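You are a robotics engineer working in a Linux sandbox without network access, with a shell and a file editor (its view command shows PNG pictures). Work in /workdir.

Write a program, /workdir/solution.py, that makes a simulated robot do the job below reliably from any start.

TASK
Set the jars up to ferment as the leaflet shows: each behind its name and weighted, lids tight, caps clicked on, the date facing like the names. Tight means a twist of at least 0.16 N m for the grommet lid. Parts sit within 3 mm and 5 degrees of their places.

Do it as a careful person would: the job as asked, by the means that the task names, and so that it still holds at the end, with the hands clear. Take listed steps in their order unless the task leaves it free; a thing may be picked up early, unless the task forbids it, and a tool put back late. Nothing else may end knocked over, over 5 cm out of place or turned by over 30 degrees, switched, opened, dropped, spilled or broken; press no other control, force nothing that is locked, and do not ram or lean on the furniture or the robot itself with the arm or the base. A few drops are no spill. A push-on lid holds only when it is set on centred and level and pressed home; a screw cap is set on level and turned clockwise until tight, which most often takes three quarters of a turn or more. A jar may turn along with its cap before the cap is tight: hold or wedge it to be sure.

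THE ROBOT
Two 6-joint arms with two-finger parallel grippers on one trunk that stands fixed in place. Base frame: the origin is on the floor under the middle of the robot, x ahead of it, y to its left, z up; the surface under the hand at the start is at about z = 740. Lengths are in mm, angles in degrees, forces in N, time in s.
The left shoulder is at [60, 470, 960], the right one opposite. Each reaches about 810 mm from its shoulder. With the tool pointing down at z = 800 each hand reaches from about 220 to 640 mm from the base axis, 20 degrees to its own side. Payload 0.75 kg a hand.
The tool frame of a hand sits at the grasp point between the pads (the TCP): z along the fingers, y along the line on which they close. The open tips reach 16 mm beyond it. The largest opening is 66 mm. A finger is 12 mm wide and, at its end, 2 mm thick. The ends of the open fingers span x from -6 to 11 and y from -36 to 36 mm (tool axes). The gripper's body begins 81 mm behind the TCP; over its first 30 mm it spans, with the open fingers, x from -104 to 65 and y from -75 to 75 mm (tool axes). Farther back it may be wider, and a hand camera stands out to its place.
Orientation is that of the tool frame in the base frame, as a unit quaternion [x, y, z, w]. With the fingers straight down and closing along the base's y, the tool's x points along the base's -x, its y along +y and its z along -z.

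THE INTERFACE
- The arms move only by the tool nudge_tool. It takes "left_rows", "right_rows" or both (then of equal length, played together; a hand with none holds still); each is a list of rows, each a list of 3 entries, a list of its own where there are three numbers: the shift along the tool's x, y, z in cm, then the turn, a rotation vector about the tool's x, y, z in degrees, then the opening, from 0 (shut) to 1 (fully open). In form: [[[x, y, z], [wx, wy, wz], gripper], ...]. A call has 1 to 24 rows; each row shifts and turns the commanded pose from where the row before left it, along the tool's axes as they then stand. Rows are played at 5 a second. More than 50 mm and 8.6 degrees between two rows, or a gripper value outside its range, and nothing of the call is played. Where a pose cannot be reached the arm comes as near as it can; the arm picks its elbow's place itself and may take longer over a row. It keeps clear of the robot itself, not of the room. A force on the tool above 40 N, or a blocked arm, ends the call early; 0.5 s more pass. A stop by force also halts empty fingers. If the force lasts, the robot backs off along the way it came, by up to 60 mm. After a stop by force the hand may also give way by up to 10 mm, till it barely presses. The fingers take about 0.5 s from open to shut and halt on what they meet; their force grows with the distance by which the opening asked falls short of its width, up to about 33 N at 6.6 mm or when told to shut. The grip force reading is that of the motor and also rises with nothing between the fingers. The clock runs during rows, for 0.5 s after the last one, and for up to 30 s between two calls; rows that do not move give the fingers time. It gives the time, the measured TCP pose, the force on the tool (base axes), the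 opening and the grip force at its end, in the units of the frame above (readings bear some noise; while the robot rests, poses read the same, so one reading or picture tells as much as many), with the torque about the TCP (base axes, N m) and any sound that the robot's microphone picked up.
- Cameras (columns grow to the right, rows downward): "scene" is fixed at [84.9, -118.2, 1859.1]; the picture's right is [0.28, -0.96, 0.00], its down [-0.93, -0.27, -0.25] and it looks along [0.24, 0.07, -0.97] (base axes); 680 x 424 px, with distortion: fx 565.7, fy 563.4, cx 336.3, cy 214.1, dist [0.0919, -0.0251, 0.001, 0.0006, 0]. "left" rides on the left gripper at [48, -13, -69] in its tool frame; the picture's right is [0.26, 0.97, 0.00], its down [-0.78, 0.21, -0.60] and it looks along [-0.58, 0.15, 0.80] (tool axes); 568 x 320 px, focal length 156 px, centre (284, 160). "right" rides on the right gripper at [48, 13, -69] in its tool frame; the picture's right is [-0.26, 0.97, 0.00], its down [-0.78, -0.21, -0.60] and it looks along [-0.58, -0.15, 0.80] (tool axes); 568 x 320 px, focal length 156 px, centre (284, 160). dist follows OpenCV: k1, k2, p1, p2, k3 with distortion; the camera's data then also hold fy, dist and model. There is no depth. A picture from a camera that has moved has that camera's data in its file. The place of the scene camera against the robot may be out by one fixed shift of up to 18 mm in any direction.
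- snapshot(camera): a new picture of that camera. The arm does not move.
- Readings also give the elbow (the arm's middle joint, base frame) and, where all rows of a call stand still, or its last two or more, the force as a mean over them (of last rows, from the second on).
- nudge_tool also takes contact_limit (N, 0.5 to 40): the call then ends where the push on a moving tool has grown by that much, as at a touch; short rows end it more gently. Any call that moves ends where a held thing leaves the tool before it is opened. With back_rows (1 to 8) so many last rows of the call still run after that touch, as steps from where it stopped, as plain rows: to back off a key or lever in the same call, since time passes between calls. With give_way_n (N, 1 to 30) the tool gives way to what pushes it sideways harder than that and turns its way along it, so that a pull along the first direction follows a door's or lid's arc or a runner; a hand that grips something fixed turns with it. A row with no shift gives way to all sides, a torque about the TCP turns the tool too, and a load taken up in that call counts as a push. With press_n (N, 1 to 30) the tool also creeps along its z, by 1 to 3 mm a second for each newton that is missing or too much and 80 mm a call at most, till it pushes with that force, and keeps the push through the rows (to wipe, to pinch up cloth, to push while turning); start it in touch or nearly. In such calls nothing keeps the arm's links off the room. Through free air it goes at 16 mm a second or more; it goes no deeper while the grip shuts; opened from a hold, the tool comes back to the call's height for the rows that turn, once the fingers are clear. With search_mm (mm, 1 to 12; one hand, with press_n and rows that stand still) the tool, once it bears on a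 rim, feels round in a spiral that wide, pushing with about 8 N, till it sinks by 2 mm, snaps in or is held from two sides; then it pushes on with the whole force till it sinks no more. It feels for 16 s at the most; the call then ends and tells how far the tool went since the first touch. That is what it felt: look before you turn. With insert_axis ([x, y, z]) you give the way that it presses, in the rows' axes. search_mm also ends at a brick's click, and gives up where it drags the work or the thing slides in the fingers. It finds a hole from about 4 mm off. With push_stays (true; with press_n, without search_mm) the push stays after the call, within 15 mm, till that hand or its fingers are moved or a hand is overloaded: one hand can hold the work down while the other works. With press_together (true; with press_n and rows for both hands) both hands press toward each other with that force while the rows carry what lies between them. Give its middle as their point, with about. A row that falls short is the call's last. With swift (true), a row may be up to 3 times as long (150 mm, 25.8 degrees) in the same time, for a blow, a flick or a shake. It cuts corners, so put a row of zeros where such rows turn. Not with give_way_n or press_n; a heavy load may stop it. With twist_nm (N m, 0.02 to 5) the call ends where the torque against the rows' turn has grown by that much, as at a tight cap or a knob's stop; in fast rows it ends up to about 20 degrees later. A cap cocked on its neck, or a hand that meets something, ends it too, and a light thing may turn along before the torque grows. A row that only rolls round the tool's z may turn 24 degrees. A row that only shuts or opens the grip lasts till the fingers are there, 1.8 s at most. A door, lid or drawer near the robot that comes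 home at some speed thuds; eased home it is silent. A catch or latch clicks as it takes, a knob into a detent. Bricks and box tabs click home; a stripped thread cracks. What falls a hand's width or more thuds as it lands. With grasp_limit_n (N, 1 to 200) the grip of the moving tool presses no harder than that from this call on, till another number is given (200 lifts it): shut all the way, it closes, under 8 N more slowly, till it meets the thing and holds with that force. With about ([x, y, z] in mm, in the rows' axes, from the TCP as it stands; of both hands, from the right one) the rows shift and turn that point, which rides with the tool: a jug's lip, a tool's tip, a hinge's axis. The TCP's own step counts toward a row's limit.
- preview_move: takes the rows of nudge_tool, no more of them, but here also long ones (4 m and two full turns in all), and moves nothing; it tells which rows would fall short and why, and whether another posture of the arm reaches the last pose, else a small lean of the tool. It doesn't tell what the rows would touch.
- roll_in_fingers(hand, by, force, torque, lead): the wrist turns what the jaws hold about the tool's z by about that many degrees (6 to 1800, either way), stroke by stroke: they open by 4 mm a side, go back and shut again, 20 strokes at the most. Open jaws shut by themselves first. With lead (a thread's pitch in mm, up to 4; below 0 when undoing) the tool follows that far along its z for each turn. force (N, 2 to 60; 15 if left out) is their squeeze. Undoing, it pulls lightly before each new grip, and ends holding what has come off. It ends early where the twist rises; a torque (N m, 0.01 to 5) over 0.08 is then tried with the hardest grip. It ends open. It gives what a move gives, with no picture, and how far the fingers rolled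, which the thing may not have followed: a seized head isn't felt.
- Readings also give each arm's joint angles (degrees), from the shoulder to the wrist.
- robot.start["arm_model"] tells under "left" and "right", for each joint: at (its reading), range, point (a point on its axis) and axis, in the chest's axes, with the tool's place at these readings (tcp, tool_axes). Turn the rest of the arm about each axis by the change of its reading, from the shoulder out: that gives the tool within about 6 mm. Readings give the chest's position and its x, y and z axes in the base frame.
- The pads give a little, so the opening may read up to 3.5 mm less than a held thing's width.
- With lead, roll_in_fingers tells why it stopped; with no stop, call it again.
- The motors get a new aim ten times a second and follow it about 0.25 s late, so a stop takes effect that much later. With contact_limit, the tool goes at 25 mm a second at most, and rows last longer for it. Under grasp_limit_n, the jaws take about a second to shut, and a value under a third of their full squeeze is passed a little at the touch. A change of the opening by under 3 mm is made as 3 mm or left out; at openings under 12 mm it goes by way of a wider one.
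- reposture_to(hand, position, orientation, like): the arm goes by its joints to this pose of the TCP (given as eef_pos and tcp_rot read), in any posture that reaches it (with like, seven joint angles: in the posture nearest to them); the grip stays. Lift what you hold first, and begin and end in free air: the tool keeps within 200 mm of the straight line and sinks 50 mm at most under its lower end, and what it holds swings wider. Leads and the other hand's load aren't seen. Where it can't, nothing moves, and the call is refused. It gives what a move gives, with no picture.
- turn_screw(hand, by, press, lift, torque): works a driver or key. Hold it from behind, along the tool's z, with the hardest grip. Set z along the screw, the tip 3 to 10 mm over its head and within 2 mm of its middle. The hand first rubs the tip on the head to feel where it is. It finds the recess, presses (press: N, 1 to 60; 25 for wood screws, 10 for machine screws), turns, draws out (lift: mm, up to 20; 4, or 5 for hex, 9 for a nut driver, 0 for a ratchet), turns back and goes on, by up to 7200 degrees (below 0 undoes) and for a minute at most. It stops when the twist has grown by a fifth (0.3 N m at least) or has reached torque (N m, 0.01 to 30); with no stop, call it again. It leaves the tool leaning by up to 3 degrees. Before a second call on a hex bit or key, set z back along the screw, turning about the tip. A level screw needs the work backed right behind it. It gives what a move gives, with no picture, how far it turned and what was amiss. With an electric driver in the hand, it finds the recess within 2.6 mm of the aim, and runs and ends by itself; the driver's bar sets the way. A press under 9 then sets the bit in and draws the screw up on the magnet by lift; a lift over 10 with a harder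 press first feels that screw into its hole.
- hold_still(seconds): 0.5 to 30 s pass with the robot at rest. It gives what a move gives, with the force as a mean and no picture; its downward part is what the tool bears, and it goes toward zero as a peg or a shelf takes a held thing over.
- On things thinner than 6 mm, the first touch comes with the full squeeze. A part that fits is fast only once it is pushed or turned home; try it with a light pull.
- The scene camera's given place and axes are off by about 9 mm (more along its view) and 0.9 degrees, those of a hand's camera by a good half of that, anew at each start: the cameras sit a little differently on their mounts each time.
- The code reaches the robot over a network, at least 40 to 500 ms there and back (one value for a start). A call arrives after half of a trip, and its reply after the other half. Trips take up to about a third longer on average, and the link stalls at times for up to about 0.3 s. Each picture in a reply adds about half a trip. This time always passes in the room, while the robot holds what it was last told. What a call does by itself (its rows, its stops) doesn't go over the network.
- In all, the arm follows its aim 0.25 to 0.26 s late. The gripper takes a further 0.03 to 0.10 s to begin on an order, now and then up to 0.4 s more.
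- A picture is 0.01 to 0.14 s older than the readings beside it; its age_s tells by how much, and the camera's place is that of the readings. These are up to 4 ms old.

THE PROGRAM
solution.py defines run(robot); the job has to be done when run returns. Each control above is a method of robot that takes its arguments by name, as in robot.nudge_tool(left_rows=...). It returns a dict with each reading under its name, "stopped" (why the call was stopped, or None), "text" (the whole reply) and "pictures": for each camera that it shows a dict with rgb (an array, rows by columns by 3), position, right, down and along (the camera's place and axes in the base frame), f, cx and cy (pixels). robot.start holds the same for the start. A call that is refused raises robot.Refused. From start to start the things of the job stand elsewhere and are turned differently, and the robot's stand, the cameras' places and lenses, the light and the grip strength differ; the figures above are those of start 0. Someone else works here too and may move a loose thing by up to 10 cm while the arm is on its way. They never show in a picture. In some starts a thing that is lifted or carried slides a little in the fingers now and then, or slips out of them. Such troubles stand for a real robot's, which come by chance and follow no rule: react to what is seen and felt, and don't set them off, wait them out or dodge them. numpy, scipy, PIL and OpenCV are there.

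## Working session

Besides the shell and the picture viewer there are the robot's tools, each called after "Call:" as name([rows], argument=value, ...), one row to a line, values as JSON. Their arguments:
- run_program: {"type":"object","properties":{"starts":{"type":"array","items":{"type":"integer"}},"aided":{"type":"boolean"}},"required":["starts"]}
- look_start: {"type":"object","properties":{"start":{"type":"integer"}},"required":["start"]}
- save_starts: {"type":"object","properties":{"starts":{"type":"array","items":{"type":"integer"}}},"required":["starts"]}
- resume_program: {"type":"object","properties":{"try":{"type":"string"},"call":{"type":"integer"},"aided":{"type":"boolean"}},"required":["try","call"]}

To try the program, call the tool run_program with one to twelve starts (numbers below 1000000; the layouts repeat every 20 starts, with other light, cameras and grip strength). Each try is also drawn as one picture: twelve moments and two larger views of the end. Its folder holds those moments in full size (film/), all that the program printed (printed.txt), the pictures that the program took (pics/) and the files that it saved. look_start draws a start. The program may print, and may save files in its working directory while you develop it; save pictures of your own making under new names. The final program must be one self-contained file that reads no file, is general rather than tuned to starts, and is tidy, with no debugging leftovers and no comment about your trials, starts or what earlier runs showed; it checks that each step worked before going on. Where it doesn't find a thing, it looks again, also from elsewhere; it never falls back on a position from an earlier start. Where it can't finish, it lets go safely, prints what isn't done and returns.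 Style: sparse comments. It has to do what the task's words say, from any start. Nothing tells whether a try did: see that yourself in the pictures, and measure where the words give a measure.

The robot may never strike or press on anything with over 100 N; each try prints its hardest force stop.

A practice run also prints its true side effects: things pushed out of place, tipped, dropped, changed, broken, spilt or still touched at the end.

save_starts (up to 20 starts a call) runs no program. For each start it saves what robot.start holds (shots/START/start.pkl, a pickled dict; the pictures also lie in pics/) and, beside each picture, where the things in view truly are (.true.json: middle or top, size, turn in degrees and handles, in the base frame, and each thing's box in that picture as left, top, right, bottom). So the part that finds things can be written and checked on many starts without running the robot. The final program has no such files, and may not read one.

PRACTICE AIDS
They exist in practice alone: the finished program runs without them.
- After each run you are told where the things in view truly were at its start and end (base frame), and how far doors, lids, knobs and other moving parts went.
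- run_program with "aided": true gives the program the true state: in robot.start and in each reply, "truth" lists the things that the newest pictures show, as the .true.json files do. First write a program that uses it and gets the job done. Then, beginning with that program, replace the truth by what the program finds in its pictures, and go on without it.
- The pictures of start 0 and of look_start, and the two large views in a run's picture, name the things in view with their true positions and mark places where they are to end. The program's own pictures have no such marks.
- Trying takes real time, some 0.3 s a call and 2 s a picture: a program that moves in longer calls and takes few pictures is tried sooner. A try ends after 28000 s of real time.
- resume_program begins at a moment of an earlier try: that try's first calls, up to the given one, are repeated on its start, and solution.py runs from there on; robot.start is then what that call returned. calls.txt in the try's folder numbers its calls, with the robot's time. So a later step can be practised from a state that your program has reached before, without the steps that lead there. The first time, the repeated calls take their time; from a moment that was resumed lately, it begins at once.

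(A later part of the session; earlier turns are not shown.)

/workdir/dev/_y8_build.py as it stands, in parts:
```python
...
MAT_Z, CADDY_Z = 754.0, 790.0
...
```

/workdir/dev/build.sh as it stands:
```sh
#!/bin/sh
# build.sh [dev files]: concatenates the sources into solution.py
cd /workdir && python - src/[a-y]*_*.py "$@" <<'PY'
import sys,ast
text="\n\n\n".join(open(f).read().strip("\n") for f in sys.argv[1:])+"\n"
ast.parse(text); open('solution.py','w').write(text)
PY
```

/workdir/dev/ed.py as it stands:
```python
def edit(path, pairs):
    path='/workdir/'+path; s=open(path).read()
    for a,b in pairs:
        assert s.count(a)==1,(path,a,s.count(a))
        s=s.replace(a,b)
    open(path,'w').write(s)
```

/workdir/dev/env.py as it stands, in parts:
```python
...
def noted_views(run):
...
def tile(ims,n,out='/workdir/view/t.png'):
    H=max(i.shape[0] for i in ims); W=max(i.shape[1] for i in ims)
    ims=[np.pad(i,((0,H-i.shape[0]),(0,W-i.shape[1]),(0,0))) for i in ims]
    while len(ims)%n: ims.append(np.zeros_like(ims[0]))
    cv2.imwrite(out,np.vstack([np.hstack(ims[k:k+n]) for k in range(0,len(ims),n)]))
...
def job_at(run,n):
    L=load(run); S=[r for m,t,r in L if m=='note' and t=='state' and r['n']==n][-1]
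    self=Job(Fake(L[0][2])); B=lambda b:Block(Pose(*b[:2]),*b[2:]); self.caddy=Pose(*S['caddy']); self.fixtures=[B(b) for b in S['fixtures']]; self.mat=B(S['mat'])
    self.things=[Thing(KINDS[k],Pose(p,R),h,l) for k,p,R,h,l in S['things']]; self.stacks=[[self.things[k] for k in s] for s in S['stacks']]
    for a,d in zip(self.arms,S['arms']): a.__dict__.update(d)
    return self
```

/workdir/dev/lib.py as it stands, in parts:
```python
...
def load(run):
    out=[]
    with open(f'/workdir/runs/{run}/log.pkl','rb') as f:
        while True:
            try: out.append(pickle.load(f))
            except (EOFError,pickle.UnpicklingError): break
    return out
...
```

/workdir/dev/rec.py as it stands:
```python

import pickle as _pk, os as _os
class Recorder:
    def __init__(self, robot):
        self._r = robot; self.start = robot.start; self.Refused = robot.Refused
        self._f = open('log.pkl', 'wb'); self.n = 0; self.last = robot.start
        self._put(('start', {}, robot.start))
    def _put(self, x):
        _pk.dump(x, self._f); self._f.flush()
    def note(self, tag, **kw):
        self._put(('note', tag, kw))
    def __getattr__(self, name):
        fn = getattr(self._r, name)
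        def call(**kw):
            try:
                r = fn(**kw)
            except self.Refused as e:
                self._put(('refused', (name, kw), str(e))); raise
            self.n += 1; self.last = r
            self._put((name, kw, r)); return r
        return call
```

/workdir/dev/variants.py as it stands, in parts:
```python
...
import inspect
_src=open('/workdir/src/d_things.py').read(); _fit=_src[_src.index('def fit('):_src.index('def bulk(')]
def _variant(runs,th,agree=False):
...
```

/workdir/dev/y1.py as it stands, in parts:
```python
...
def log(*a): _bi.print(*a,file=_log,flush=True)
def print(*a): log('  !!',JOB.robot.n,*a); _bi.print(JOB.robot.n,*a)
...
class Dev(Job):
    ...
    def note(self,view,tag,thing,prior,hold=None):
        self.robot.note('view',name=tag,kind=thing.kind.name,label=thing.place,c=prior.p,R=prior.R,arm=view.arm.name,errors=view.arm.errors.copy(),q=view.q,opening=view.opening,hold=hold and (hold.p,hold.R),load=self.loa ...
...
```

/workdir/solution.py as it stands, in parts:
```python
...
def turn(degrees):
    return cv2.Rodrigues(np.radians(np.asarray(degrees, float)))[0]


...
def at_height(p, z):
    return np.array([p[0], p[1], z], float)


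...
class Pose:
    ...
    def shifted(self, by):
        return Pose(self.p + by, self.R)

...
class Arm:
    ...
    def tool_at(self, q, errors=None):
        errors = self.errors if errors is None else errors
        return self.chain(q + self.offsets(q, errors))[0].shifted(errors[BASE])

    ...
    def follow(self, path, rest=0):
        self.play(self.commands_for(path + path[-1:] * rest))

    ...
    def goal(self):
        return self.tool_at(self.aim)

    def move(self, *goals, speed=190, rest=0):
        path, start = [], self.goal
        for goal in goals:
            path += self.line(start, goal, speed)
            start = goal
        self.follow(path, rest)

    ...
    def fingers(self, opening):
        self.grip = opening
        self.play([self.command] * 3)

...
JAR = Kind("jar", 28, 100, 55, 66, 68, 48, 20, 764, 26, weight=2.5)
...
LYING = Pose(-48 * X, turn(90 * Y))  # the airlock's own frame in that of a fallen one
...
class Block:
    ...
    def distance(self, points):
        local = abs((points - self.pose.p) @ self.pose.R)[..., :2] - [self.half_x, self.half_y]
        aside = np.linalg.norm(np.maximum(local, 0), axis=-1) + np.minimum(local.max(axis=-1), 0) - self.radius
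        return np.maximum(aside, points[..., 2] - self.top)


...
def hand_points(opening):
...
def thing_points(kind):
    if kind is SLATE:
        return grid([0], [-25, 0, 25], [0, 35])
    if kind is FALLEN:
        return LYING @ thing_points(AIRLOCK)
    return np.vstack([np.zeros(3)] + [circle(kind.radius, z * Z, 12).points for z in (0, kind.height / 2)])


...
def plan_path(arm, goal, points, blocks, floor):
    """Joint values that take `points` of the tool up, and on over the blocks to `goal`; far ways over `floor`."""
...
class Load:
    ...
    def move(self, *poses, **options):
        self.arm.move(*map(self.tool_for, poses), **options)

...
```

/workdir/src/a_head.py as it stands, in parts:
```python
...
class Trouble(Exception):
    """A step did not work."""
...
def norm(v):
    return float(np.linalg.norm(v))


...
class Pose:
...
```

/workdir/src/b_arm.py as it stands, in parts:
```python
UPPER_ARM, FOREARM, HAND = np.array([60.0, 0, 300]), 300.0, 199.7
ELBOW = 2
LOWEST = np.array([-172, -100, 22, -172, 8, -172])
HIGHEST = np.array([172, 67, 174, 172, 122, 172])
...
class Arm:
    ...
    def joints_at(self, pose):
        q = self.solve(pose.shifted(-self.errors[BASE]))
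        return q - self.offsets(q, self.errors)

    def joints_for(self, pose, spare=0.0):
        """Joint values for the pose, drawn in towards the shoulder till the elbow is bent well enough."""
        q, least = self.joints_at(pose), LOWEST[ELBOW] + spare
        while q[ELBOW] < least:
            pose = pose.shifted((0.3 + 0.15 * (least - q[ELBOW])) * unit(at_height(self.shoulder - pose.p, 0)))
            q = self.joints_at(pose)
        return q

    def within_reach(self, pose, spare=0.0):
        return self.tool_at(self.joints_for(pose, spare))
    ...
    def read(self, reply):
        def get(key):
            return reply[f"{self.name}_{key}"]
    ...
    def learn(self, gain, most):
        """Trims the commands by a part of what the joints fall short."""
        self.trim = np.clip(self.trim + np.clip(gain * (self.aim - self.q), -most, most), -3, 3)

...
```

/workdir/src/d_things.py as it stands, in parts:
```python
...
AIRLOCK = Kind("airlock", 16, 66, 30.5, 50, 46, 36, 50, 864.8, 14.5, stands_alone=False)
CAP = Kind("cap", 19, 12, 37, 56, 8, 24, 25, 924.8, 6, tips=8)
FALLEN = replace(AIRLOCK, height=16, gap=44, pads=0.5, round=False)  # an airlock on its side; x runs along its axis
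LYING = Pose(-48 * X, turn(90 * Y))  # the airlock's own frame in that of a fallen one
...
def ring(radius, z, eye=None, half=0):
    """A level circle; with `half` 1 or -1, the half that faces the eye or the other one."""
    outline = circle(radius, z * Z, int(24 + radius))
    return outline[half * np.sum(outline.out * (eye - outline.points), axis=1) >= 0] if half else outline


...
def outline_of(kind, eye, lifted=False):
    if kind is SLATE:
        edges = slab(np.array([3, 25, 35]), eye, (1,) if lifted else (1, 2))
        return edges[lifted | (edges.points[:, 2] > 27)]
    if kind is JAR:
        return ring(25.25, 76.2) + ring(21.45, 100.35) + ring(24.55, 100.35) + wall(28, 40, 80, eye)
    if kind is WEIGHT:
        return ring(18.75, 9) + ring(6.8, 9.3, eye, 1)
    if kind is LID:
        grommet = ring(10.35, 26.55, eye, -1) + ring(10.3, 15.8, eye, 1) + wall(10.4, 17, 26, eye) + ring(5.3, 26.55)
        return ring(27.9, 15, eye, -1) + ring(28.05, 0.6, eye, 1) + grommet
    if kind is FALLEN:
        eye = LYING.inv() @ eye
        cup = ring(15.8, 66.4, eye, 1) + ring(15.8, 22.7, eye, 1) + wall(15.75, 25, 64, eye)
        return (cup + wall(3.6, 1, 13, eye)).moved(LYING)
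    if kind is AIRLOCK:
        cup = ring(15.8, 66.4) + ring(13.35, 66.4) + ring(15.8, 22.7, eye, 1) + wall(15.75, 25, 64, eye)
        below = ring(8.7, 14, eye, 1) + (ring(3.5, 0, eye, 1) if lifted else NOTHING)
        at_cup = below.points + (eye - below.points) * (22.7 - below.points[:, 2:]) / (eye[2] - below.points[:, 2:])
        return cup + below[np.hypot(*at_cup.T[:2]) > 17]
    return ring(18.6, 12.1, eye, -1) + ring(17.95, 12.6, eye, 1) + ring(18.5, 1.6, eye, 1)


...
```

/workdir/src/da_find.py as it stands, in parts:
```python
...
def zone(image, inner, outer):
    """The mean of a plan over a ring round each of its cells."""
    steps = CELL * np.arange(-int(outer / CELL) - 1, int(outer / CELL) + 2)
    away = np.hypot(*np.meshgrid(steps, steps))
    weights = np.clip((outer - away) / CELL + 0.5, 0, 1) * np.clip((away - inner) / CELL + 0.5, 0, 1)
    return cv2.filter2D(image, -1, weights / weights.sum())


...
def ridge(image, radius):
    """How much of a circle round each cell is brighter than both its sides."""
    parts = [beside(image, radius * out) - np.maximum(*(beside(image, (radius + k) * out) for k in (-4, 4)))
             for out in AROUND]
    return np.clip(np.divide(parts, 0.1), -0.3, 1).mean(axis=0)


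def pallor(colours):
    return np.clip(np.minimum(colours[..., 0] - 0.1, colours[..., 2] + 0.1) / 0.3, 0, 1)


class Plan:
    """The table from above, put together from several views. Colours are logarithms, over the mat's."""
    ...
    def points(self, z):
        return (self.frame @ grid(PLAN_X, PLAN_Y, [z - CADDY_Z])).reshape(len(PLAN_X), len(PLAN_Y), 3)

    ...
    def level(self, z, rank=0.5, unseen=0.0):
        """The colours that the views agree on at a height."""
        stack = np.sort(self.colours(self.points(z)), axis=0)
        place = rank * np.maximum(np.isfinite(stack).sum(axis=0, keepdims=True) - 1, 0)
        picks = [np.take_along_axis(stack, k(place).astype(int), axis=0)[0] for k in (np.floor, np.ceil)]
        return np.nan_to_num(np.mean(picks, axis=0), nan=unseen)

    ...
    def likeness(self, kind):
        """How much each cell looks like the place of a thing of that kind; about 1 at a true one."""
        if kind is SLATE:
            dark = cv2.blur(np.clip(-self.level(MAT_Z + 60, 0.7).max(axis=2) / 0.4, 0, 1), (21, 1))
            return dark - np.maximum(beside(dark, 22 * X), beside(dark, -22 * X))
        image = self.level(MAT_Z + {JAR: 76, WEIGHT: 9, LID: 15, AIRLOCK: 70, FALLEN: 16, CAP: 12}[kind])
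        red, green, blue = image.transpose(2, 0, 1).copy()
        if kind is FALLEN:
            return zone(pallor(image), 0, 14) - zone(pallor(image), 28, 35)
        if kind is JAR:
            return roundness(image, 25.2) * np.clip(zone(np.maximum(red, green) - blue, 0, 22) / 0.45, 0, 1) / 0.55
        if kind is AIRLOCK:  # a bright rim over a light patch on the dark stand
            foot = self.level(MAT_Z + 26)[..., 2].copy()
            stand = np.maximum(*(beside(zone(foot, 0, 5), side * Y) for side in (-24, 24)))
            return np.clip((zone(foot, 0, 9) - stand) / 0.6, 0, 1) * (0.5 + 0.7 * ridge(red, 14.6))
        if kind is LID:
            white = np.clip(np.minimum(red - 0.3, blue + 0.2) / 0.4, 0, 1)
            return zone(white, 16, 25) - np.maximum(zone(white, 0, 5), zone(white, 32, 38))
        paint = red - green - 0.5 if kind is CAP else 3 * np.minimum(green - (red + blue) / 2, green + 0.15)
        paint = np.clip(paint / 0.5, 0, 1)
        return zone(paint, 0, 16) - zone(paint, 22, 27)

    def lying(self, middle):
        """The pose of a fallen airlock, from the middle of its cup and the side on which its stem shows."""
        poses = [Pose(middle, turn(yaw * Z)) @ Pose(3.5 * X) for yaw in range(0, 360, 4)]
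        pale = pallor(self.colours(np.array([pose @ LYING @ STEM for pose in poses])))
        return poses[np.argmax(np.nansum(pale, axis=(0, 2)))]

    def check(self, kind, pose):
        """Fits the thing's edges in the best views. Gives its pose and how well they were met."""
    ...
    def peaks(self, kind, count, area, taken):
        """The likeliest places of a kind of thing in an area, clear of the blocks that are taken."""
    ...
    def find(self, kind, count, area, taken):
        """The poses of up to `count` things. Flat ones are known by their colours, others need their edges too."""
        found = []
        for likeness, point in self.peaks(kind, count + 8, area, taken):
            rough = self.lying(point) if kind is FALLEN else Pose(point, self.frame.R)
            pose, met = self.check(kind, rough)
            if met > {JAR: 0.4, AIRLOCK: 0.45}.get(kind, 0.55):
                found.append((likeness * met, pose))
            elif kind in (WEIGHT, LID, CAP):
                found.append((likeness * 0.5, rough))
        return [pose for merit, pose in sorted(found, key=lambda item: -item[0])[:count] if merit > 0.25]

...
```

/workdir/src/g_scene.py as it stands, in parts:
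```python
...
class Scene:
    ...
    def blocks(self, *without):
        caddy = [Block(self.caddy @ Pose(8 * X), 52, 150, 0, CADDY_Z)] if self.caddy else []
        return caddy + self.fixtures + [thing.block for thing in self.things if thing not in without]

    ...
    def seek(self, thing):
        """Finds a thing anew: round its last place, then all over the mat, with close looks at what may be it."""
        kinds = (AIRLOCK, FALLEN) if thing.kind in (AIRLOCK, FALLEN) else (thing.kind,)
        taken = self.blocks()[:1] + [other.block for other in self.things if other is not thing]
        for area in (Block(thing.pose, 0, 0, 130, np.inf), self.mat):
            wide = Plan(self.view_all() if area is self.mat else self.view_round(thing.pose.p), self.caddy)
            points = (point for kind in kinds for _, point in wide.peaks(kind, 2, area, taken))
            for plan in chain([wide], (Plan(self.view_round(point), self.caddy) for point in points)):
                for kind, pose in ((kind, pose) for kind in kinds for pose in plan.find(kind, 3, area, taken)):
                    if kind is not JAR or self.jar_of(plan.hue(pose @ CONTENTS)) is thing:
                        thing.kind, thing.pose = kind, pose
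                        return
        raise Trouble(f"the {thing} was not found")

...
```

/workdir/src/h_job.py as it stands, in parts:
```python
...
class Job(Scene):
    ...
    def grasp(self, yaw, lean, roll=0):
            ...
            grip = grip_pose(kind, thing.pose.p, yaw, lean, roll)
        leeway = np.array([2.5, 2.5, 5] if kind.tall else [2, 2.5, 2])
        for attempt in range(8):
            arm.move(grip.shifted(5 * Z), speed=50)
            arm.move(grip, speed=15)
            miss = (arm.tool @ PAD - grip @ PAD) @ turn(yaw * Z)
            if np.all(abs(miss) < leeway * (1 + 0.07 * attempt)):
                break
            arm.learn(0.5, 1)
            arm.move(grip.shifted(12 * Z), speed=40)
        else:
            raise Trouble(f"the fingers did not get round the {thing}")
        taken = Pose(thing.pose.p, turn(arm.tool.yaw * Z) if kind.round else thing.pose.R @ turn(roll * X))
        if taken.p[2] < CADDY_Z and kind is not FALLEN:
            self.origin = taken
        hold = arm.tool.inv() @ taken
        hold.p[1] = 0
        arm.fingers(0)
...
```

View /workdir/view/t.png

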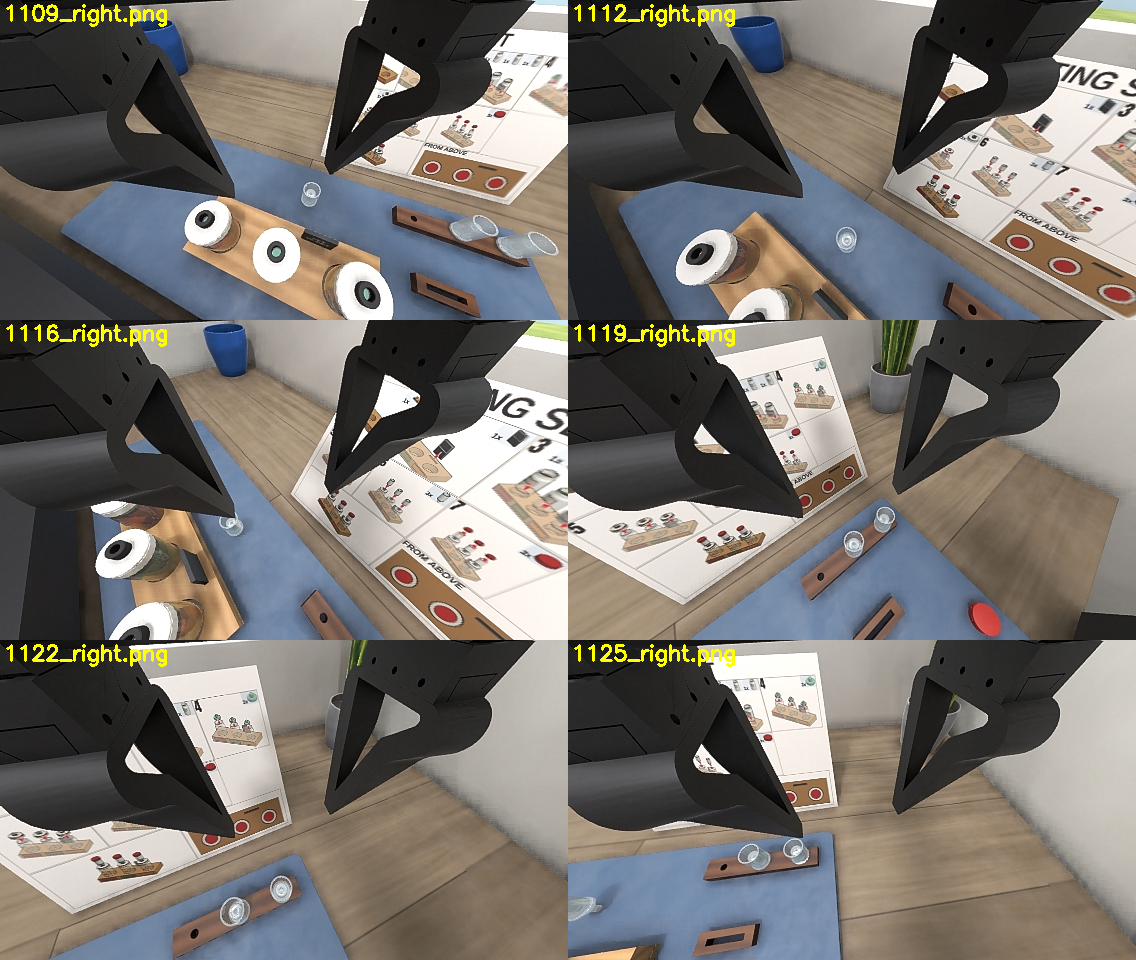

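```bash
cd /workdir && python - <<'E'
exec(open('/workdir/dev/env.py').read())
import glob
L=load('055_start236'); n=593; k=0; out=[]
for name,kw,r in L[1:]:
    if name in('note','refused'): continue
    n+=1
    if name=='snapshot':
        if 1085<n<1170: out.append((n,k))
        k+=1
print(out,k,len(glob.glob('runs/055_start236/pics/*.png')))
E
```

```text
[(1086, 146), (1090, 147), (1092, 148), (1100, 149), (1110, 150), (1113, 151), (1115, 152), (1127, 153), (1130, 154), (1133, 155), (1137, 156), (1139, 157), (1147, 158), (1157, 159), (1160, 160), (1162, 161)] 190 191
```

```bash
cd /workdir && python - <<'E'
import glob,cv2,numpy as np
fs=sorted(glob.glob('runs/055_start236/pics/*.png'),key=lambda f:int(f.split('/')[-1].split('_')[0]))
sel=[fs[i] for i in (151,153,154,162)]
ims=[cv2.rotate(cv2.imread(f),cv2.ROTATE_180) for f in sel]
for i,f in zip(ims,sel): cv2.putText(i,f.split('/')[-1],(3,20),0,.7,(0,255,255),2)
cv2.imwrite('view/t.png',np.vstack([np.hstack(ims[:2]),np.hstack(ims[2:])]))
E
```

```text
(no output)
```

View /workdir/view/t.png

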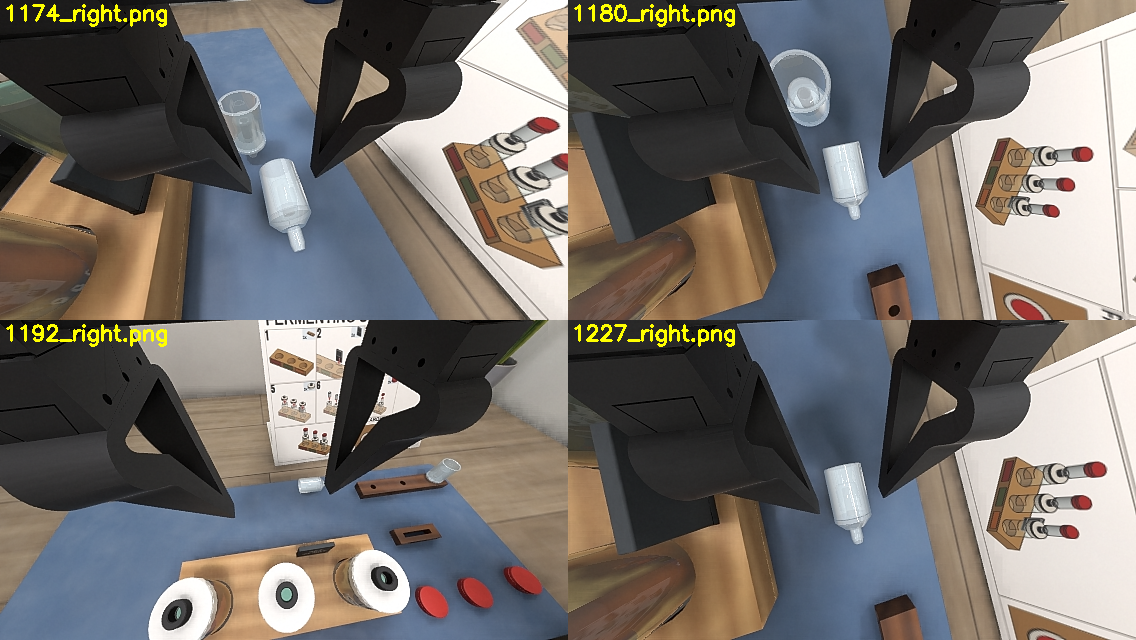

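```bash
cd /workdir && python - <<'E'
exec(open('/workdir/dev/env.py').read())
L=load('055_start236'); n=593; last=None
for name,kw,r in L[1:]:
    if name in('note','refused'): continue
    n+=1
    T=[(np.round(t['centre']).tolist(),t.get('tilt'),t.get('turn')) for t in r.get('truth') or [] if t['name']=='airlock']
    if name=='snapshot' and str(T)!=last and n<1200: print(n,T); last=str(T)
E
sed -n 1,28p runs/055_start236/log.txt | cut -c1-150
```

```text
597 [([455.0, -320.0, 791.0], 0, None), ([455.0, -390.0, 791.0], 0, None), ([455.0, -460.0, 791.0], 0, None)]
611 [([419.0, -121.0, 787.0], 1, None), ([455.0, -390.0, 791.0], 0, None), ([455.0, -460.0, 791.0], 0, None)]
1080 [([419.0, -121.0, 787.0], 0, None), ([464.0, -233.0, 770.0], 90, None), ([455.0, -460.0, 791.0], 0, None)]
1100 [([419.0, -121.0, 787.0], 0, None), ([437.0, -189.0, 796.0], 90, None), ([455.0, -460.0, 791.0], 0, None)]
1110 [([419.0, -121.0, 787.0], 0, None), ([438.0, -189.0, 770.0], 90, None), ([455.0, -460.0, 791.0], 0, None)]
1127 [([864.0, 209.0, 756.0], 90, None), ([481.0, -195.0, 770.0], 90, None), ([455.0, -460.0, 791.0], 0, None)]
1147 [([864.0, 209.0, 756.0], 90, None), ([436.0, -189.0, 798.0], 90, None), ([455.0, -460.0, 791.0], 0, None)]
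1157 [([864.0, 209.0, 756.0], 90, None), ([435.0, -188.0, 770.0], 90, None), ([455.0, -460.0, 791.0], 0, None)]
1176 [([864.0, 209.0, 756.0], 90, None), ([434.0, -149.0, 770.0], 90, None), ([455.0, -460.0, 791.0], 0, None)]
1191 [([864.0, 209.0, 756.0], 90, None), ([434.0, -149.0, 770.0], 90, None), ([415.0, -331.0, 787.0], 0, None)]
== 593 airlock 0
  593 grasp airlock right lean 0 roll 0 yaw 51 at [ 460.1 -317.5  758. ] to [301.7  -2.  864.8] trim [ 0.   0.2  1.1 -0.4 -0.3 -0.1]
   597 locate airlock 0.92 moved [ 0.3 -0.8] e-t [-0.4 -0.5  0. ] tilt 0
   599 locate airlock 0.94 moved [0.2 0. ] e-t [-0.2 -0.5  0. ] tilt 0
   hold [ 0.6  0.  58.1] open 30.2
  DROP at [ 421.7 -120.1  863.2]
  !! 606 slip.
  SEEK 608 airlock [ 421.3 -120.   758. ]
  -> [ 421.3 -120.   758. ] e-t [-1.1 -0.8  4. ] tilt 1
  !! 671 the airlock was not found.
  SEEK 673 airlock [ 421.3 -120.   758. ]
  -> [ 421.3 -120.   758. ] e-t [-1.1 -0.8  4. ] tilt 1
  !! 736 the airlock was not found.
  SEEK 738 airlock [ 421.3 -120.   758. ]
  -> [ 421.3 -120.   758. ] e-t [-1.1 -0.8  4. ] tilt 1
  !! 801 the airlock was not found.
  SEEK 803 airlock [ 421.3 -120.   758. ]
  -> [ 421.3 -120.   758. ] e-t [-1.1 -0.8  4. ] tilt 1
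  !! 866 the airlock was not found.
  SEEK 868 airlock [ 421.3 -120.   758. ]
  -> [ 421.3 -120.   758. ] e-t [-1.1 -0.8  4. ] tilt 1
  !! 931 the airlock was not found.
  SEEK 933 airlock [ 421.3 -120.   758. ]
  -> [ 421.3 -120.   758. ] e-t [-1.1 -0.8  4. ] tilt 1
  !! 996 the airlock was not found.
  SEEK 998 airlock [ 421.3 -120.   758. ]
  -> [ 421.3 -120.   758. ] e-t [-1.1 -0.8  4. ] tilt 1
  !! 1061 the airlock was not found.
```

```bash
cd /workdir
cat dev/env.py; cat dev/y1.py; ls dev/o*.py; cat dev/o5.py 2>/dev/null | head -40
```

```text
import glob, sys, os
sys.path.insert(0,'/workdir/dev')
from lib import load
exec(''.join(open(f).read() for f in sorted(glob.glob('/workdir/src/[a-y]*_*.py'))))
np.set_printoptions(precision=2,suppress=True,linewidth=200)
class Fake:
    def __init__(s,start): s.start=start
def noted_views(run):
    L=load(run); start=L[0][2]; out=[]; n=0
    for name,kw,r in L[1:]:
        if name=='note':
            if kw=='view':
                arm=Arm(Fake(start),r['arm']); arm.errors=r['errors']
                v=View(arm,pic,r['q'],r['opening']); v.note=r; v.n=n; v.truth=truth; out.append(v)
            continue
        if name=='refused': continue
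        n+=1
        if name=='snapshot': pic=r['pictures'][kw['camera']]; truth=r.get('truth')
    return start,out
def big(v,centre,half,s,gamma=0.8):
    u=v.project(np.array(centre,float)).round().astype(int); x0,y0=u[0]-half,u[1]-half
    im=np.pad(v.rgb,((400,400),(400,400),(0,0)))[y0+400:y0+400+2*half,x0+400:x0+400+2*half]
    im=cv2.resize((255*(im/255)**gamma).astype(np.uint8)[...,::-1],None,fx=s,fy=s,interpolation=cv2.INTER_CUBIC)
    def dots(P,col=(0,255,255)):
        for p in (v.project(P)-[x0,y0]+.5)*s-.5: cv2.circle(im,tuple(np.int32(p.round())),1,col,-1)
    return im,dots
def tile(ims,n,out='/workdir/view/t.png'):
    H=max(i.shape[0] for i in ims); W=max(i.shape[1] for i in ims)
    ims=[np.pad(i,((0,H-i.shape[0]),(0,W-i.shape[1]),(0,0))) for i in ims]
    while len(ims)%n: ims.append(np.zeros_like(ims[0]))
    cv2.imwrite(out,np.vstack([np.hstack(ims[k:k+n]) for k in range(0,len(ims),n)]))
def survey_of(run):
    L=load(run); start=L[0][2]; S=[r for n,t,r in L if n=='note' and t=='survey'][0]
    arms={n:Arm(Fake(start),n) for n in ('left','right')}
    for n in arms: arms[n].errors=S['errors'][n]
    V=[View(arms[name],dict(rgb=rgb,f=lens[0],cx=lens[1]+.5,cy=lens[2]+.5),q,op) for name,q,op,rgb,lens in S['views']]
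    return V,caddy_pose(S['caddy']),S['things']
KINDS={k.name:k for k in COUNTS}
def job_at(run,n):
    L=load(run); S=[r for m,t,r in L if m=='note' and t=='state' and r['n']==n][-1]
    self=Job(Fake(L[0][2])); B=lambda b:Block(Pose(*b[:2]),*b[2:]); self.caddy=Pose(*S['caddy']); self.fixtures=[B(b) for b in S['fixtures']]; self.mat=B(S['mat'])
    self.things=[Thing(KINDS[k],Pose(p,R),h,l) for k,p,R,h,l in S['things']]; self.stacks=[[self.things[k] for k in s] for s in S['stacks']]
    for a,d in zip(self.arms,S['arms']): a.__dict__.update(d)
    return self


import time as _time, traceback as _tb, builtins as _bi
def wrap(d): return (d+180)%360-180
KINDS={k.name:k for k in COUNTS}
_log=open('log.txt','w')
def log(*a): _bi.print(*a,file=_log,flush=True)
def print(*a): log('  !!',JOB.robot.n,*a); _bi.print(JOB.robot.n,*a)
def foot(t): return JOB.G@(np.array(t['centre'])-KINDS[t['name'].split()[-1]].height/2*Z)
def tname(t): return t.kind.name+('' if t.place is None else str(t.place))
class Dev(Job):
    def __init__(self,robot):
        super().__init__(robot); self.robot=robot; self.twists=[]; self.G=None; self.seen={}; self.hues=[]
    def truth(self,kind,near):
        T=[t for t in self.robot.last.get('truth') or [] if t['name'].endswith(kind.name)]
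        return min(T,key=lambda t:norm(foot(t)-near),default=None) if self.G else None
    def vs(self,thing,p):
        t=self.truth(thing.kind,p)
        return f"e-t {p-foot(t)} tilt {t.get('tilt')}" if t else ''
    def note(self,view,tag,thing,prior,hold=None):
        self.robot.note('view',name=tag,kind=thing.kind.name,label=thing.place,c=prior.p,R=prior.R,arm=view.arm.name,errors=view.arm.errors.copy(),q=view.q,opening=view.opening,hold=hold and (hold.p,hold.R),load=self.load and (self.load.thing.kind.name,self.load.hold.p,self.load.hold.R))
    def view_from(self,arm,pose):
        v=super().view_from(arm,pose)
        for t in self.robot.last.get('truth') or []: self.seen[tuple(t['centre'])]=t
        self.robot.note('view',name='over',kind='',arm=arm.name,errors=arm.errors.copy(),q=v.q,opening=v.opening)
        return v
    def take_stock(self,views):
        ok=super().take_stock(views); self.board=self.caddy; T=list(self.seen.values())
        A=np.array([t['centre'] for t in T if t['name']=='airlock']); self.true_caddy=None
        if len(A):
            self.true_caddy=np.round((A.mean(0)[:2]-[155,-290])/50)*50; self.G=self.board@Pose(np.array([*self.true_caddy,CADDY_Z])).inv()
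        log('caddy',self.caddy.p,round(self.caddy.yaw,1),'true',self.true_caddy,'mat',self.mat.half_x,self.mat.half_y,self.arms[0].errors,self.arms[1].errors)
        if self.G: log('found',' '.join(f"{t.kind.name}:{min(norm(foot(u)-t.pose.p) for u in T if u['name'].endswith(t.kind.name)):.1f}" for t in self.things),[round(t.hue,2) for t in self.loose(JAR)])
        self.robot.note('survey',views=[(v.arm.name,v.q,v.opening,v.rgb.astype(np.uint8),v.lens) for v in views],errors={a.name:a.errors for a in self.arms},caddy=np.r_[self.caddy.p[:2],self.caddy.yaw],
            things=[(t['name'].split()[-1],foot(t),t['name'].split()[-2] if 'jar' in t['name'] else '') for t in T if t['name'].split()[-1] in KINDS])
        return ok
    def read_names(self):
        try: super().read_names()
        finally: log('names',np.array(HUES[-3:]),[(t.place,t.pose.p) for t in self.loose(JAR)])
    def read_date(self):
        try: super().read_date()
        finally: log('date',self.slate_turn[0,0],DATE[-1:])
        if 'FLIP' in globals(): self.slate_turn=turn(180*Z)
    def seek(self,thing):
        old=thing.pose.p; log(f'  SEEK {self.robot.n}',tname(thing),old)
        try: super().seek(thing)
        finally: log('  ->',thing.pose.p,self.vs(thing,thing.pose.p))
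    def locate(self,view,thing,reach,hidden=None):
        prior=thing.pose; ok=super().locate(view,thing,reach,hidden); self.note(view,'locate',thing,prior)
        log(f'   {self.robot.n} locate {tname(thing)} {MET:.2f} moved',(thing.pose.p-prior.p)[:2],self.vs(thing,thing.pose.p)); return ok
    def locate_caddy(self,view,place,hidden):
        ok=super().locate_caddy(view,place,hidden); log(f'   {self.robot.n} caddy {MET:.2f}',(self.caddy.p-self.board.p)[:2],round(self.caddy.yaw-self.board.yaw,1)); return ok
    def grasp(self,yaw,lean,roll=0):
        log(f'  {self.robot.n} grasp {tname(self.thing)} {self.arm.name} lean {lean} roll {roll} yaw {yaw:.0f} at',self.thing.pose.p,'to',self.leg.place.p,'trim',self.arm.trim)
        load=super().grasp(yaw,lean,roll); log('   hold',load.hold.p,'open',self.arm.opening); return load
    def insert(self,place,axes):
        super().insert(place,axes); log(f'   {self.robot.n} seated',self.load.pose.p-self.thing.pose.p,'F',self.arm.force,self.vs(self.thing,self.load.pose.p))
    def screw(self):
        self.twists=[]
        try: super().screw()
        finally: log('   twists',' '.join(f'{d:.0f}/{a:.0f}:{t:.2f}/{z:.0f}' for d,a,t,z in self.twists))
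    def release(self):
        log('   let go at',self.load.pose.p-self.thing.pose.p,'F',self.arm.force); super().release()
    def fit_in(self,kind,place):
        log(f'== {self.robot.n} {kind.name} {place}'); self.save(); super().fit_in(kind,place)
    def save(self):
        B=lambda b:(b.pose.p,b.pose.R,b.half_x,b.half_y,b.radius,b.top)
        self.robot.note('state',n=self.robot.n,true_caddy=self.true_caddy,caddy=(self.caddy.p,self.caddy.R),board=(self.board.p,self.board.R),fixtures=[B(b) for b in self.fixtures],mat=B(self.mat),
            things=[(t.kind.name,t.pose.p,t.pose.R,t.hue,t.place) for t in self.things],stacks=[[self.things.index(t) for t in s] for s in self.stacks],arms=[{k:v for k,v in a.__dict__.items() if k not in('robot','reply')} for a in self.arms])
    def restore(self):
        S=_pk.loads(STATE); B=lambda b:Block(Pose(*b[:2]),*b[2:]); self.caddy=Pose(*S['caddy']); self.board=Pose(*S['board']); self.fixtures=[B(b) for b in S['fixtures']]; self.mat=B(S['mat'])
        self.things=[Thing(KINDS[k],Pose(p,R),h,l) for k,p,R,h,l in S['things']]; self.stacks=[[self.things[k] for k in s] for s in S['stacks']]
        for a,d in zip(self.arms,S['arms']): a.__dict__.update(d)
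        self.true_caddy=S['true_caddy']; self.robot.n=S['n']; del STEPS[:sum(map(len,self.stacks))]; self.left_to_do=lambda:''
        if self.true_caddy is not None: self.G=self.board@Pose(np.array([*self.true_caddy,CADDY_Z])).inv()
        self.survey=lambda:None; self.slate_turn=np.eye(3)
_sight,_peck,_steer=Load.sight,Load.peck,Load.steer
def sight_(self,view):
    old=self.hold; r=_sight(self,view); d=old.inv()@self.hold; JOB.note(view,'held',self.thing,view.tool@old,old)
    log(f'   {JOB.robot.n} held {r} shift',d.p,'turn',turn_of(d.R),JOB.vs(self.thing,self.pose@[0,0,self.thing.kind.height/2]-self.thing.kind.height/2*Z),'est',round(self.pose.tilt,1)); return r
def peck_(self,rim):
    r=_peck(self,rim); out=unit(at_height(rim.p-self.arm.shoulder,0)); e=self.pose.p-rim.p; log('    peck',r,np.array([e@out,e@np.cross(Z,out),e[2]]),'F',self.arm.force[2],'push',self.arm.push[2],'aim',AIM[-1][:2],self.stray[:2]); return r
AIM=[]; _best=Load.best_aim
def best_(self):
    AIM.append(_best(self)); return AIM[-1]
Load.best_aim=best_
def steer_(self,seat,force):
    _steer(self,seat,force); log('    press',force,self.pose.p-seat.p,self.arm.force,self.arm.snapped)
_rub=Load.rub
def rub_(self,rim):
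    r=_rub(self,rim); out=turn(heading(rim.p-self.arm.shoulder)*Z); log('    rub',r,(self.pose.p-rim.p)@out,'F',self.arm.force[2]); return r
Load.sight,Load.peck,Load.steer,Load.rub=sight_,peck_,steer_,rub_
MET=0; HUES=[]; _sight2,_hue,_move=sight,Plan.hue,Load.move
def sight(*a,**k):
    global MET
    r=_sight2(*a,**k); MET=r[1]; return r
def hue_(self,*a,**k):
    HUES.append(_hue(self,*a,**k)); return HUES[-1]
DATE=[]; _colours=View.colours
def colours_(self,points,*a,**k):
    r=_colours(self,points,*a,**k)
    if points.shape==SLATE_FACE.shape: DATE.append((np.isfinite(r[:,1]).mean().round(2),(np.nanpercentile(r[:,1],95)-np.nanmedian(r[:,1])).round(2)))
    return r
View.colours=colours_
def move_(self,*poses,**k):
    _move(self,*poses,**k)
    if 'rest' in k: JOB.twists.append((-self.arm.push[2],wrap(heading(poses[-1].p-self.arm.shoulder)-poses[-1].yaw)+160,self.arm.torque[2],self.pose.p[2]-TIGHT_Z))
Plan.hue,Load.move=hue_,move_
def run(robot):
    global JOB
    np.set_printoptions(precision=1,suppress=True,linewidth=200); t0=_time.time()
    JOB=job=Dev(Recorder(robot))
    if 'STATE' in globals(): job.restore()
    if 'LAST' in globals(): del STEPS[LAST:]
    try: job.work(); log('DONE')
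    except Exception as e: log(_tb.format_exc()[-900:]); print('FAILED',repr(e)[:150])
    job.leave()
    log('real',round(_time.time()-t0),'calls',job.robot.n)
dev/o1.py
dev/o2.py
dev/o3.py
dev/o4.py
dev/o5.py
dev/o6.py
exec(open('/workdir/dev/env.py').read())
import time,re
rng=np.random.default_rng(1); hand=hand_points(50)
for run in sys.argv[1:]:
    txt=open(f'/workdir/runs/{run}/log.txt').read(); C=[]
    for n,place in re.findall(r'== (\d+) airlock (\d)',txt):
        place=int(place); job=job_at(run,int(n)); seat=job.seat(AIRLOCK,place)
        thing=min(job.loose(AIRLOCK),key=lambda t:norm(t.pose.p-seat.p)); home=thing.pose.p; B=job.blocks(thing); k=0
        while k<40:
            p=at_height(home+rng.uniform()*(seat.p-home)+rng.normal(0,45,3),MAT_Z); pose=Pose(p,turn(rng.uniform(0,360)*Z))
            if job.mat.distance(p)>-10 or clearance(pose@thing_points(FALLEN),B)<3 or min(b.distance(p+Z) for b in B)<17: continue
            k+=1
            def ok(flips,leans,rolls):
                for arm,f,l,r in product(job.arms,flips,leans,rolls):
                    ax=pose.R@turn(r*X)@pointing(f,l); t=Pose(p+17*Z-ax@PAD,ax)
                    if arm.reaches(t,2) and arm.reaches(t.shifted(36*Z),2) and clearance(t@hand,B)>1.5: return True
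                return False
            L=range(-30,41,10)
            C.append([ok([0],[0,10,20,30],[0]),ok([0],L,[0]),ok([0,180],L,[0]),ok([0],L,[0,20,-20]),ok([0,180],L,[0,20,-20]),ok([0,180],L,[0,15,-15,30,-30])])
    print(run,np.mean(C,0))
```

```bash
cd /workdir && cat > dev/o7.py <<'E'
exec(open('/workdir/dev/env.py').read())
start,V=noted_views('055_start236')
job=job_at('055_start236',593)
V=[v for v in V if v.note['name']=='over']
print([(v.n+593) for v in V][:30])
ims=[]
for sel,true in (([v for v in V if 606<v.n+593<620][:3],(421.3,-120.2)),([v for v in V if 620<v.n+593<672][:8],(421.3,-120.2)),([v for v in V if 1186<v.n+593<1200][:3],(419,-330))):
    print([v.n+593 for v in sel])
    P=Plan(sel,job.caddy); pts=P.points(0); c=np.unravel_index(np.linalg.norm(pts[...,:2]-true,axis=2).argmin(),pts.shape[:2])
    for z in (10,26,45,66):
        im=P.level(MAT_Z+z)[c[0]-30:c[0]+30,c[1]-30:c[1]+30]
        ims.append(cv2.resize(np.clip(128+im[...,::-1]*90,0,255).astype(np.uint8),None,fx=3,fy=3))
    for z in (26,40,66):
        im=P.level(MAT_Z+z); print(z,'r0-9',[round(float(zone(im[...,k].copy(),0,9)[c]),2) for k in range(3)],'ridge',ridge(im[...,0].copy(),14.6)[c[0]-2:c[0]+3,c[1]-2:c[1]+3].max().round(2))
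tile(ims,4)
E
python dev/o7.py
```

```text
[611, 614, 617, 620, 623, 626, 631, 634, 637, 640, 644, 647, 650, 653, 656, 659, 662, 665, 668, 671, 676, 679, 682, 685, 688, 691, 696, 699, 702, 705]
[611, 614, 617]
26 r0-9 [0.35, 0.27, 0.12] ridge -0.0
40 r0-9 [0.5, 0.4, 0.25] ridge -0.13
66 r0-9 [0.43, 0.34, 0.19] ridge 0.67
[623, 626, 631, 634, 637, 640, 644, 647]
26 r0-9 [0.35, 0.27, 0.12] ridge 0.07
40 r0-9 [0.48, 0.38, 0.23] ridge 0.12
66 r0-9 [0.53, 0.43, 0.28] ridge 0.62
[1191, 1194, 1197]
26 r0-9 [0.33, 0.25, 0.11] ridge 0.05
40 r0-9 [0.5, 0.4, 0.25] ridge -0.17
66 r0-9 [0.48, 0.37, 0.21] ridge 0.54
```

View /workdir/view/t.png

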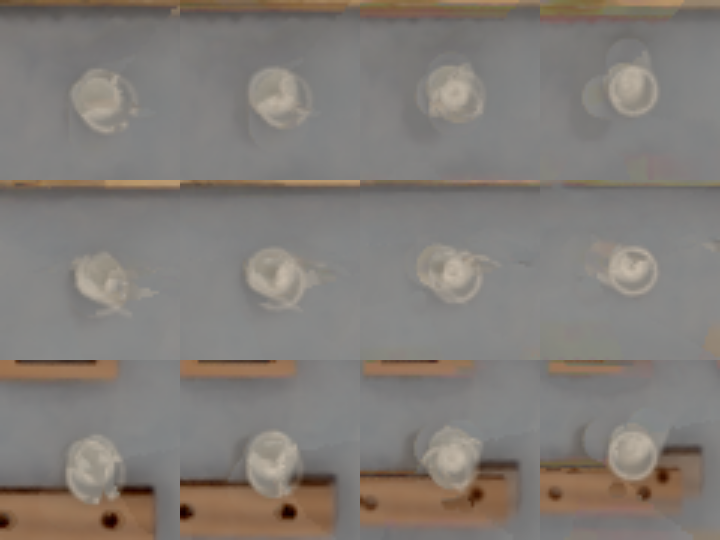

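```bash
cd /workdir && python - <<'E'
exec(open('/workdir/dev/ed.py').read())
edit('src/d_things.py',[
("FALLEN = replace(","LANDED = replace(AIRLOCK)  # an airlock that stands on the bare mat\nFALLEN = replace("),
("    if kind is AIRLOCK:\n        cup = ring(15.8, 66.4) +","    if kind in (AIRLOCK, LANDED):\n        cup = ring(15.8, 66.4) +"),
])
edit('src/da_find.py',[
("AIRLOCK: 70, FALLEN: 16, CAP: 12}","AIRLOCK: 70, LANDED: 66, FALLEN: 16, CAP: 12}"),
("        if kind is FALLEN:\n            return zone(","        if kind is LANDED:\n            return zone(pallor(image), 0, 14) * (0.2 + 1.3 * ridge(red, 14.6))\n        if kind is FALLEN:\n            return zone("),
])
edit('src/g_scene.py',[
("kinds = (AIRLOCK, FALLEN) if thing.kind","kinds = (AIRLOCK, LANDED, FALLEN) if thing.kind"),
("thing.kind, thing.pose = kind, pose","thing.kind, thing.pose = AIRLOCK if kind is LANDED else kind, pose"),
])
edit('src/b_arm.py',[
("ELBOW = 2\n","ELBOW, WRIST = 2, 4\n"),
("            q = self.joints_at(pose)\n        return q\n","            q = self.joints_at(pose)\n        q[WRIST] = min(q[WRIST], HIGHEST[WRIST])\n        return q\n"),
])
edit('src/h_job.py',[
("            arm.learn(0.5, 1)\n","            if miss[2] > 14:\n                raise Trouble(f\"something is in the way of the fingers at the {thing}\")\n            arm.learn(0.5, 1)\n"),
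])
E
cat > dev/o8.py <<'E'
exec(open('/workdir/dev/env.py').read())
start,V=noted_views('055_start236')
job=job_at('055_start236',593)
V=[v for v in V if v.note['name']=='over']
taken=job.blocks()[:1]+[t.block for t in job.things if t.kind is not AIRLOCK]
for a,b in ((606,618),(620,648),(648,658),(1076,1087),(1123,1134),(1186,1198),(1198,1226),(1226,1242)):
    sel=[v for v in V if a<v.n+593<b]; P=Plan(sel,job.caddy)
    print(a,len(sel),[(np.round(t['centre'][:2]).tolist(),t['tilt']) for t in sel[-1].truth if t['name']=='airlock'])
    for kind,n in ((AIRLOCK,'stand'),(LANDED,'landed'),(FALLEN,'fallen')):
        print('  ',n,[(round(float(l),2),p[:2].round().tolist(),round(P.check(kind,P.lying(p) if kind is FALLEN else Pose(p,job.caddy.R))[1],2)) for l,p in P.peaks(kind,5,job.mat,taken)],len(P.find(kind,3,job.mat,taken)))
E
python dev/o8.py 2>&1 | sed 's/np.float64//g' | cut -c1-220
```

```text
606 3 [([419.0, -121.0], 1), ([455.0, -390.0], 0), ([455.0, -460.0], 0)]
   stand [(0.57, [459.0, -392.0], 0), (0.34, [239.0, -67.0], 0)] 0
   landed [(0.95, [465.0, -392.0], 0), (0.75, [422.0, -118.0], (0.92)), (0.65, [466.0, -464.0], 0)] 1
   fallen [(0.75, [287.0, 88.0], 0), (0.74, [426.0, -116.0], (0.44)), (0.7, [237.0, 61.0], 0), (0.69, [467.0, -396.0], 0), (0.67, [468.0, -470.0], 0)] 0
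620 8 [([419.0, -121.0], 1), ([455.0, -390.0], 0), ([455.0, -460.0], 0)]
   stand [(0.53, [451.0, -388.0], (0.47)), (0.4, [270.0, -346.0], 0), (0.36, [259.0, -424.0], 0), (0.35, [246.0, -345.0], 0)] 0
   landed [(0.71, [422.0, -118.0], 0), (0.63, [464.0, -464.0], (0.95)), (0.47, [463.0, -390.0], (0.97))] 2
   fallen [(0.75, [426.0, -118.0], 0), (0.56, [466.0, -470.0], (0.53)), (0.54, [465.0, -396.0], 0), (0.41, [474.0, -504.0], 0)] 0
648 3 [([419.0, -121.0], 1), ([455.0, -390.0], 0), ([455.0, -460.0], 0)]
   stand [(1.0, [463.0, -388.0], (0.87)), (1.0, [464.0, -458.0], (0.87)), (0.41, [201.0, -57.0], 0), (0.3, [311.0, 78.0], 0)] 2
   landed [(0.72, [422.0, -118.0], 0), (0.49, [466.0, -458.0], (0.89)), (0.49, [465.0, -388.0], (0.83))] 2
   fallen [(0.74, [438.0, -120.0], 0), (0.67, [283.0, 60.0], 0), (0.53, [297.0, 80.0], 0), (0.5, [325.0, 80.0], 0), (0.49, [472.0, -462.0], (0.51))] 0
1076 3 [([419.0, -121.0], 0), ([464.0, -233.0], 90), ([455.0, -460.0], 0)]
   stand [(0.58, [301.0, 68.0], 0), (0.38, [452.0, -456.0], (0.69))] 1
   landed [(0.74, [464.0, -462.0], (0.95)), (0.41, [422.0, -120.0], 0)] 1
   fallen [(0.84, [479.0, -222.0], (0.84)), (0.8, [309.0, 78.0], 0), (0.78, [461.0, -238.0], (0.56)), (0.74, [466.0, -466.0], (0.51)), (0.73, [233.0, 127.0], 0)] 2
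1123 3 [([864.0, 209.0], 90), ([481.0, -195.0], 90), ([455.0, -460.0], 0)]
   stand [(0.45, [286.0, -276.0], 0), (0.43, [253.0, 104.0], 0), (0.35, [310.0, -280.0], 0)] 0
   landed [(0.76, [464.0, -462.0], (0.95))] 1
   fallen [(0.92, [486.0, -184.0], (0.84)), (0.82, [257.0, 116.0], 0), (0.75, [240.0, -19.0], 0), (0.67, [269.0, -260.0], 0), (0.62, [318.0, -280.0], 0)] 1
1186 3 [([864.0, 209.0], 90), ([434.0, -149.0], 90), ([415.0, -331.0], 0)]
   stand [(0.54, [442.0, -328.0], (0.39)), (0.54, [305.0, 74.0], 0), (0.35, [260.0, -428.0], 0), (0.3, [255.0, -350.0], 0)] 0
   landed [(0.56, [422.0, -330.0], (0.93))] 1
   fallen [(0.86, [442.0, -130.0], 0), (0.82, [424.0, -328.0], (0.43)), (0.79, [331.0, 100.0], 0), (0.74, [335.0, 125.0], 0), (0.73, [440.0, -154.0], 0)] 0
1198 9 [([864.0, 209.0], 90), ([434.0, -149.0], 90), ([415.0, -331.0], 0)]
   stand [(0.42, [442.0, -326.0], (0.46)), (0.4, [257.0, -350.0], 0), (0.4, [262.0, -428.0], 0)] 0
   landed [(0.45, [422.0, -328.0], (0.94))] 1
   fallen [(0.87, [285.0, 100.0], 0), (0.85, [442.0, -132.0], (0.73)), (0.81, [424.0, -328.0], (0.47)), (0.76, [440.0, -156.0], (0.49)), (0.63, [250.0, -107.0], (0.25))] 1
1226 5 [([864.0, 209.0], 90), ([434.0, -149.0], 90), ([415.0, -331.0], 0)]
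   stand [(0.47, [440.0, -326.0], (0.33)), (0.3, [272.0, -346.0], 0)] 0
   landed [(0.54, [420.0, -330.0], (0.95))] 1
   fallen [(0.86, [440.0, -130.0], (0.73)), (0.75, [422.0, -328.0], (0.42)), (0.69, [438.0, -154.0], (0.58)), (0.42, [444.0, -106.0], (0.39))] 2
```

```bash
cd /workdir && python - <<'E'
exec(open('/workdir/dev/ed.py').read())
edit('src/da_find.py',[("{JAR: 0.4, AIRLOCK: 0.45}.get","{JAR: 0.4, AIRLOCK: 0.45, FALLEN: 0.65}.get")])
E
cat > dev/y14.py <<'E'
import time as _t, os as _os
RNG=np.random.default_rng(int.from_bytes(_os.urandom(4),'little')); DROPS={}
_travel,_vs=Dev.travel,Dev.vs
def travel_(self,arm,goal):
    load=self.load
    if load and load.arm is arm and load.thing.kind is AIRLOCK and load.thing not in DROPS:
        DROPS[load.thing]=1
        points=np.vstack([hand_points(arm.opening),load.hold@thing_points(AIRLOCK)])
        rise,rest=plan_path(arm,goal,points,self.blocks(load.thing),0)
        path=rise+rest; B=self.blocks(load.thing)
        free=[k for k,q in enumerate(path) if min(b.distance(at_height((arm.tool_at(q)@load.hold).p,760)) for b in B[:1]+B[-15:])>22]
        if len(free)>1:
            k=int(RNG.choice(free[len(free)//2:])); arm.follow(path[:k+1]); tip=RNG.uniform()<0.5
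            if tip: arm.move(arm.goal.shifted(10*Z)@Pose(np.zeros(3),turn(turn(RNG.uniform(0,360)*Z)@(8*X))),speed=60)
            log('  DROP at',load.pose.p,'tipped',tip)
            arm.fingers(40); arm.fingers(0); raise Trouble('slip')
    return _travel(self,arm,goal)
def vs_(self,thing,p):
    if thing.kind is not FALLEN: return _vs(self,thing,p)
    pose=self.load.pose if self.load else thing.pose; m=pose@LYING@(33*Z)
    T=[t for t in self.robot.last.get('truth') or [] if t['name']=='airlock']
    t=min(T,key=lambda t:norm(self.G@np.array(t['centre'])-m),default=None)
    return f"FALLEN yaw {pose.yaw:.0f} e-t {(m-self.G@np.array(t['centre']))@turn(pose.yaw*Z)} {t.get('turn')} {t.get('tilt')}" if t else ''
Dev.travel,Dev.vs=travel_,vs_
LAST=13
E
dev/build.sh dev/rec.py dev/y1.py dev/y14.py && python -c "import ast;ast.parse(open('solution.py').read())"; df -h /workdir | tail -1
```

```text
/dev/vda        252G   13G   69G  16% /
```

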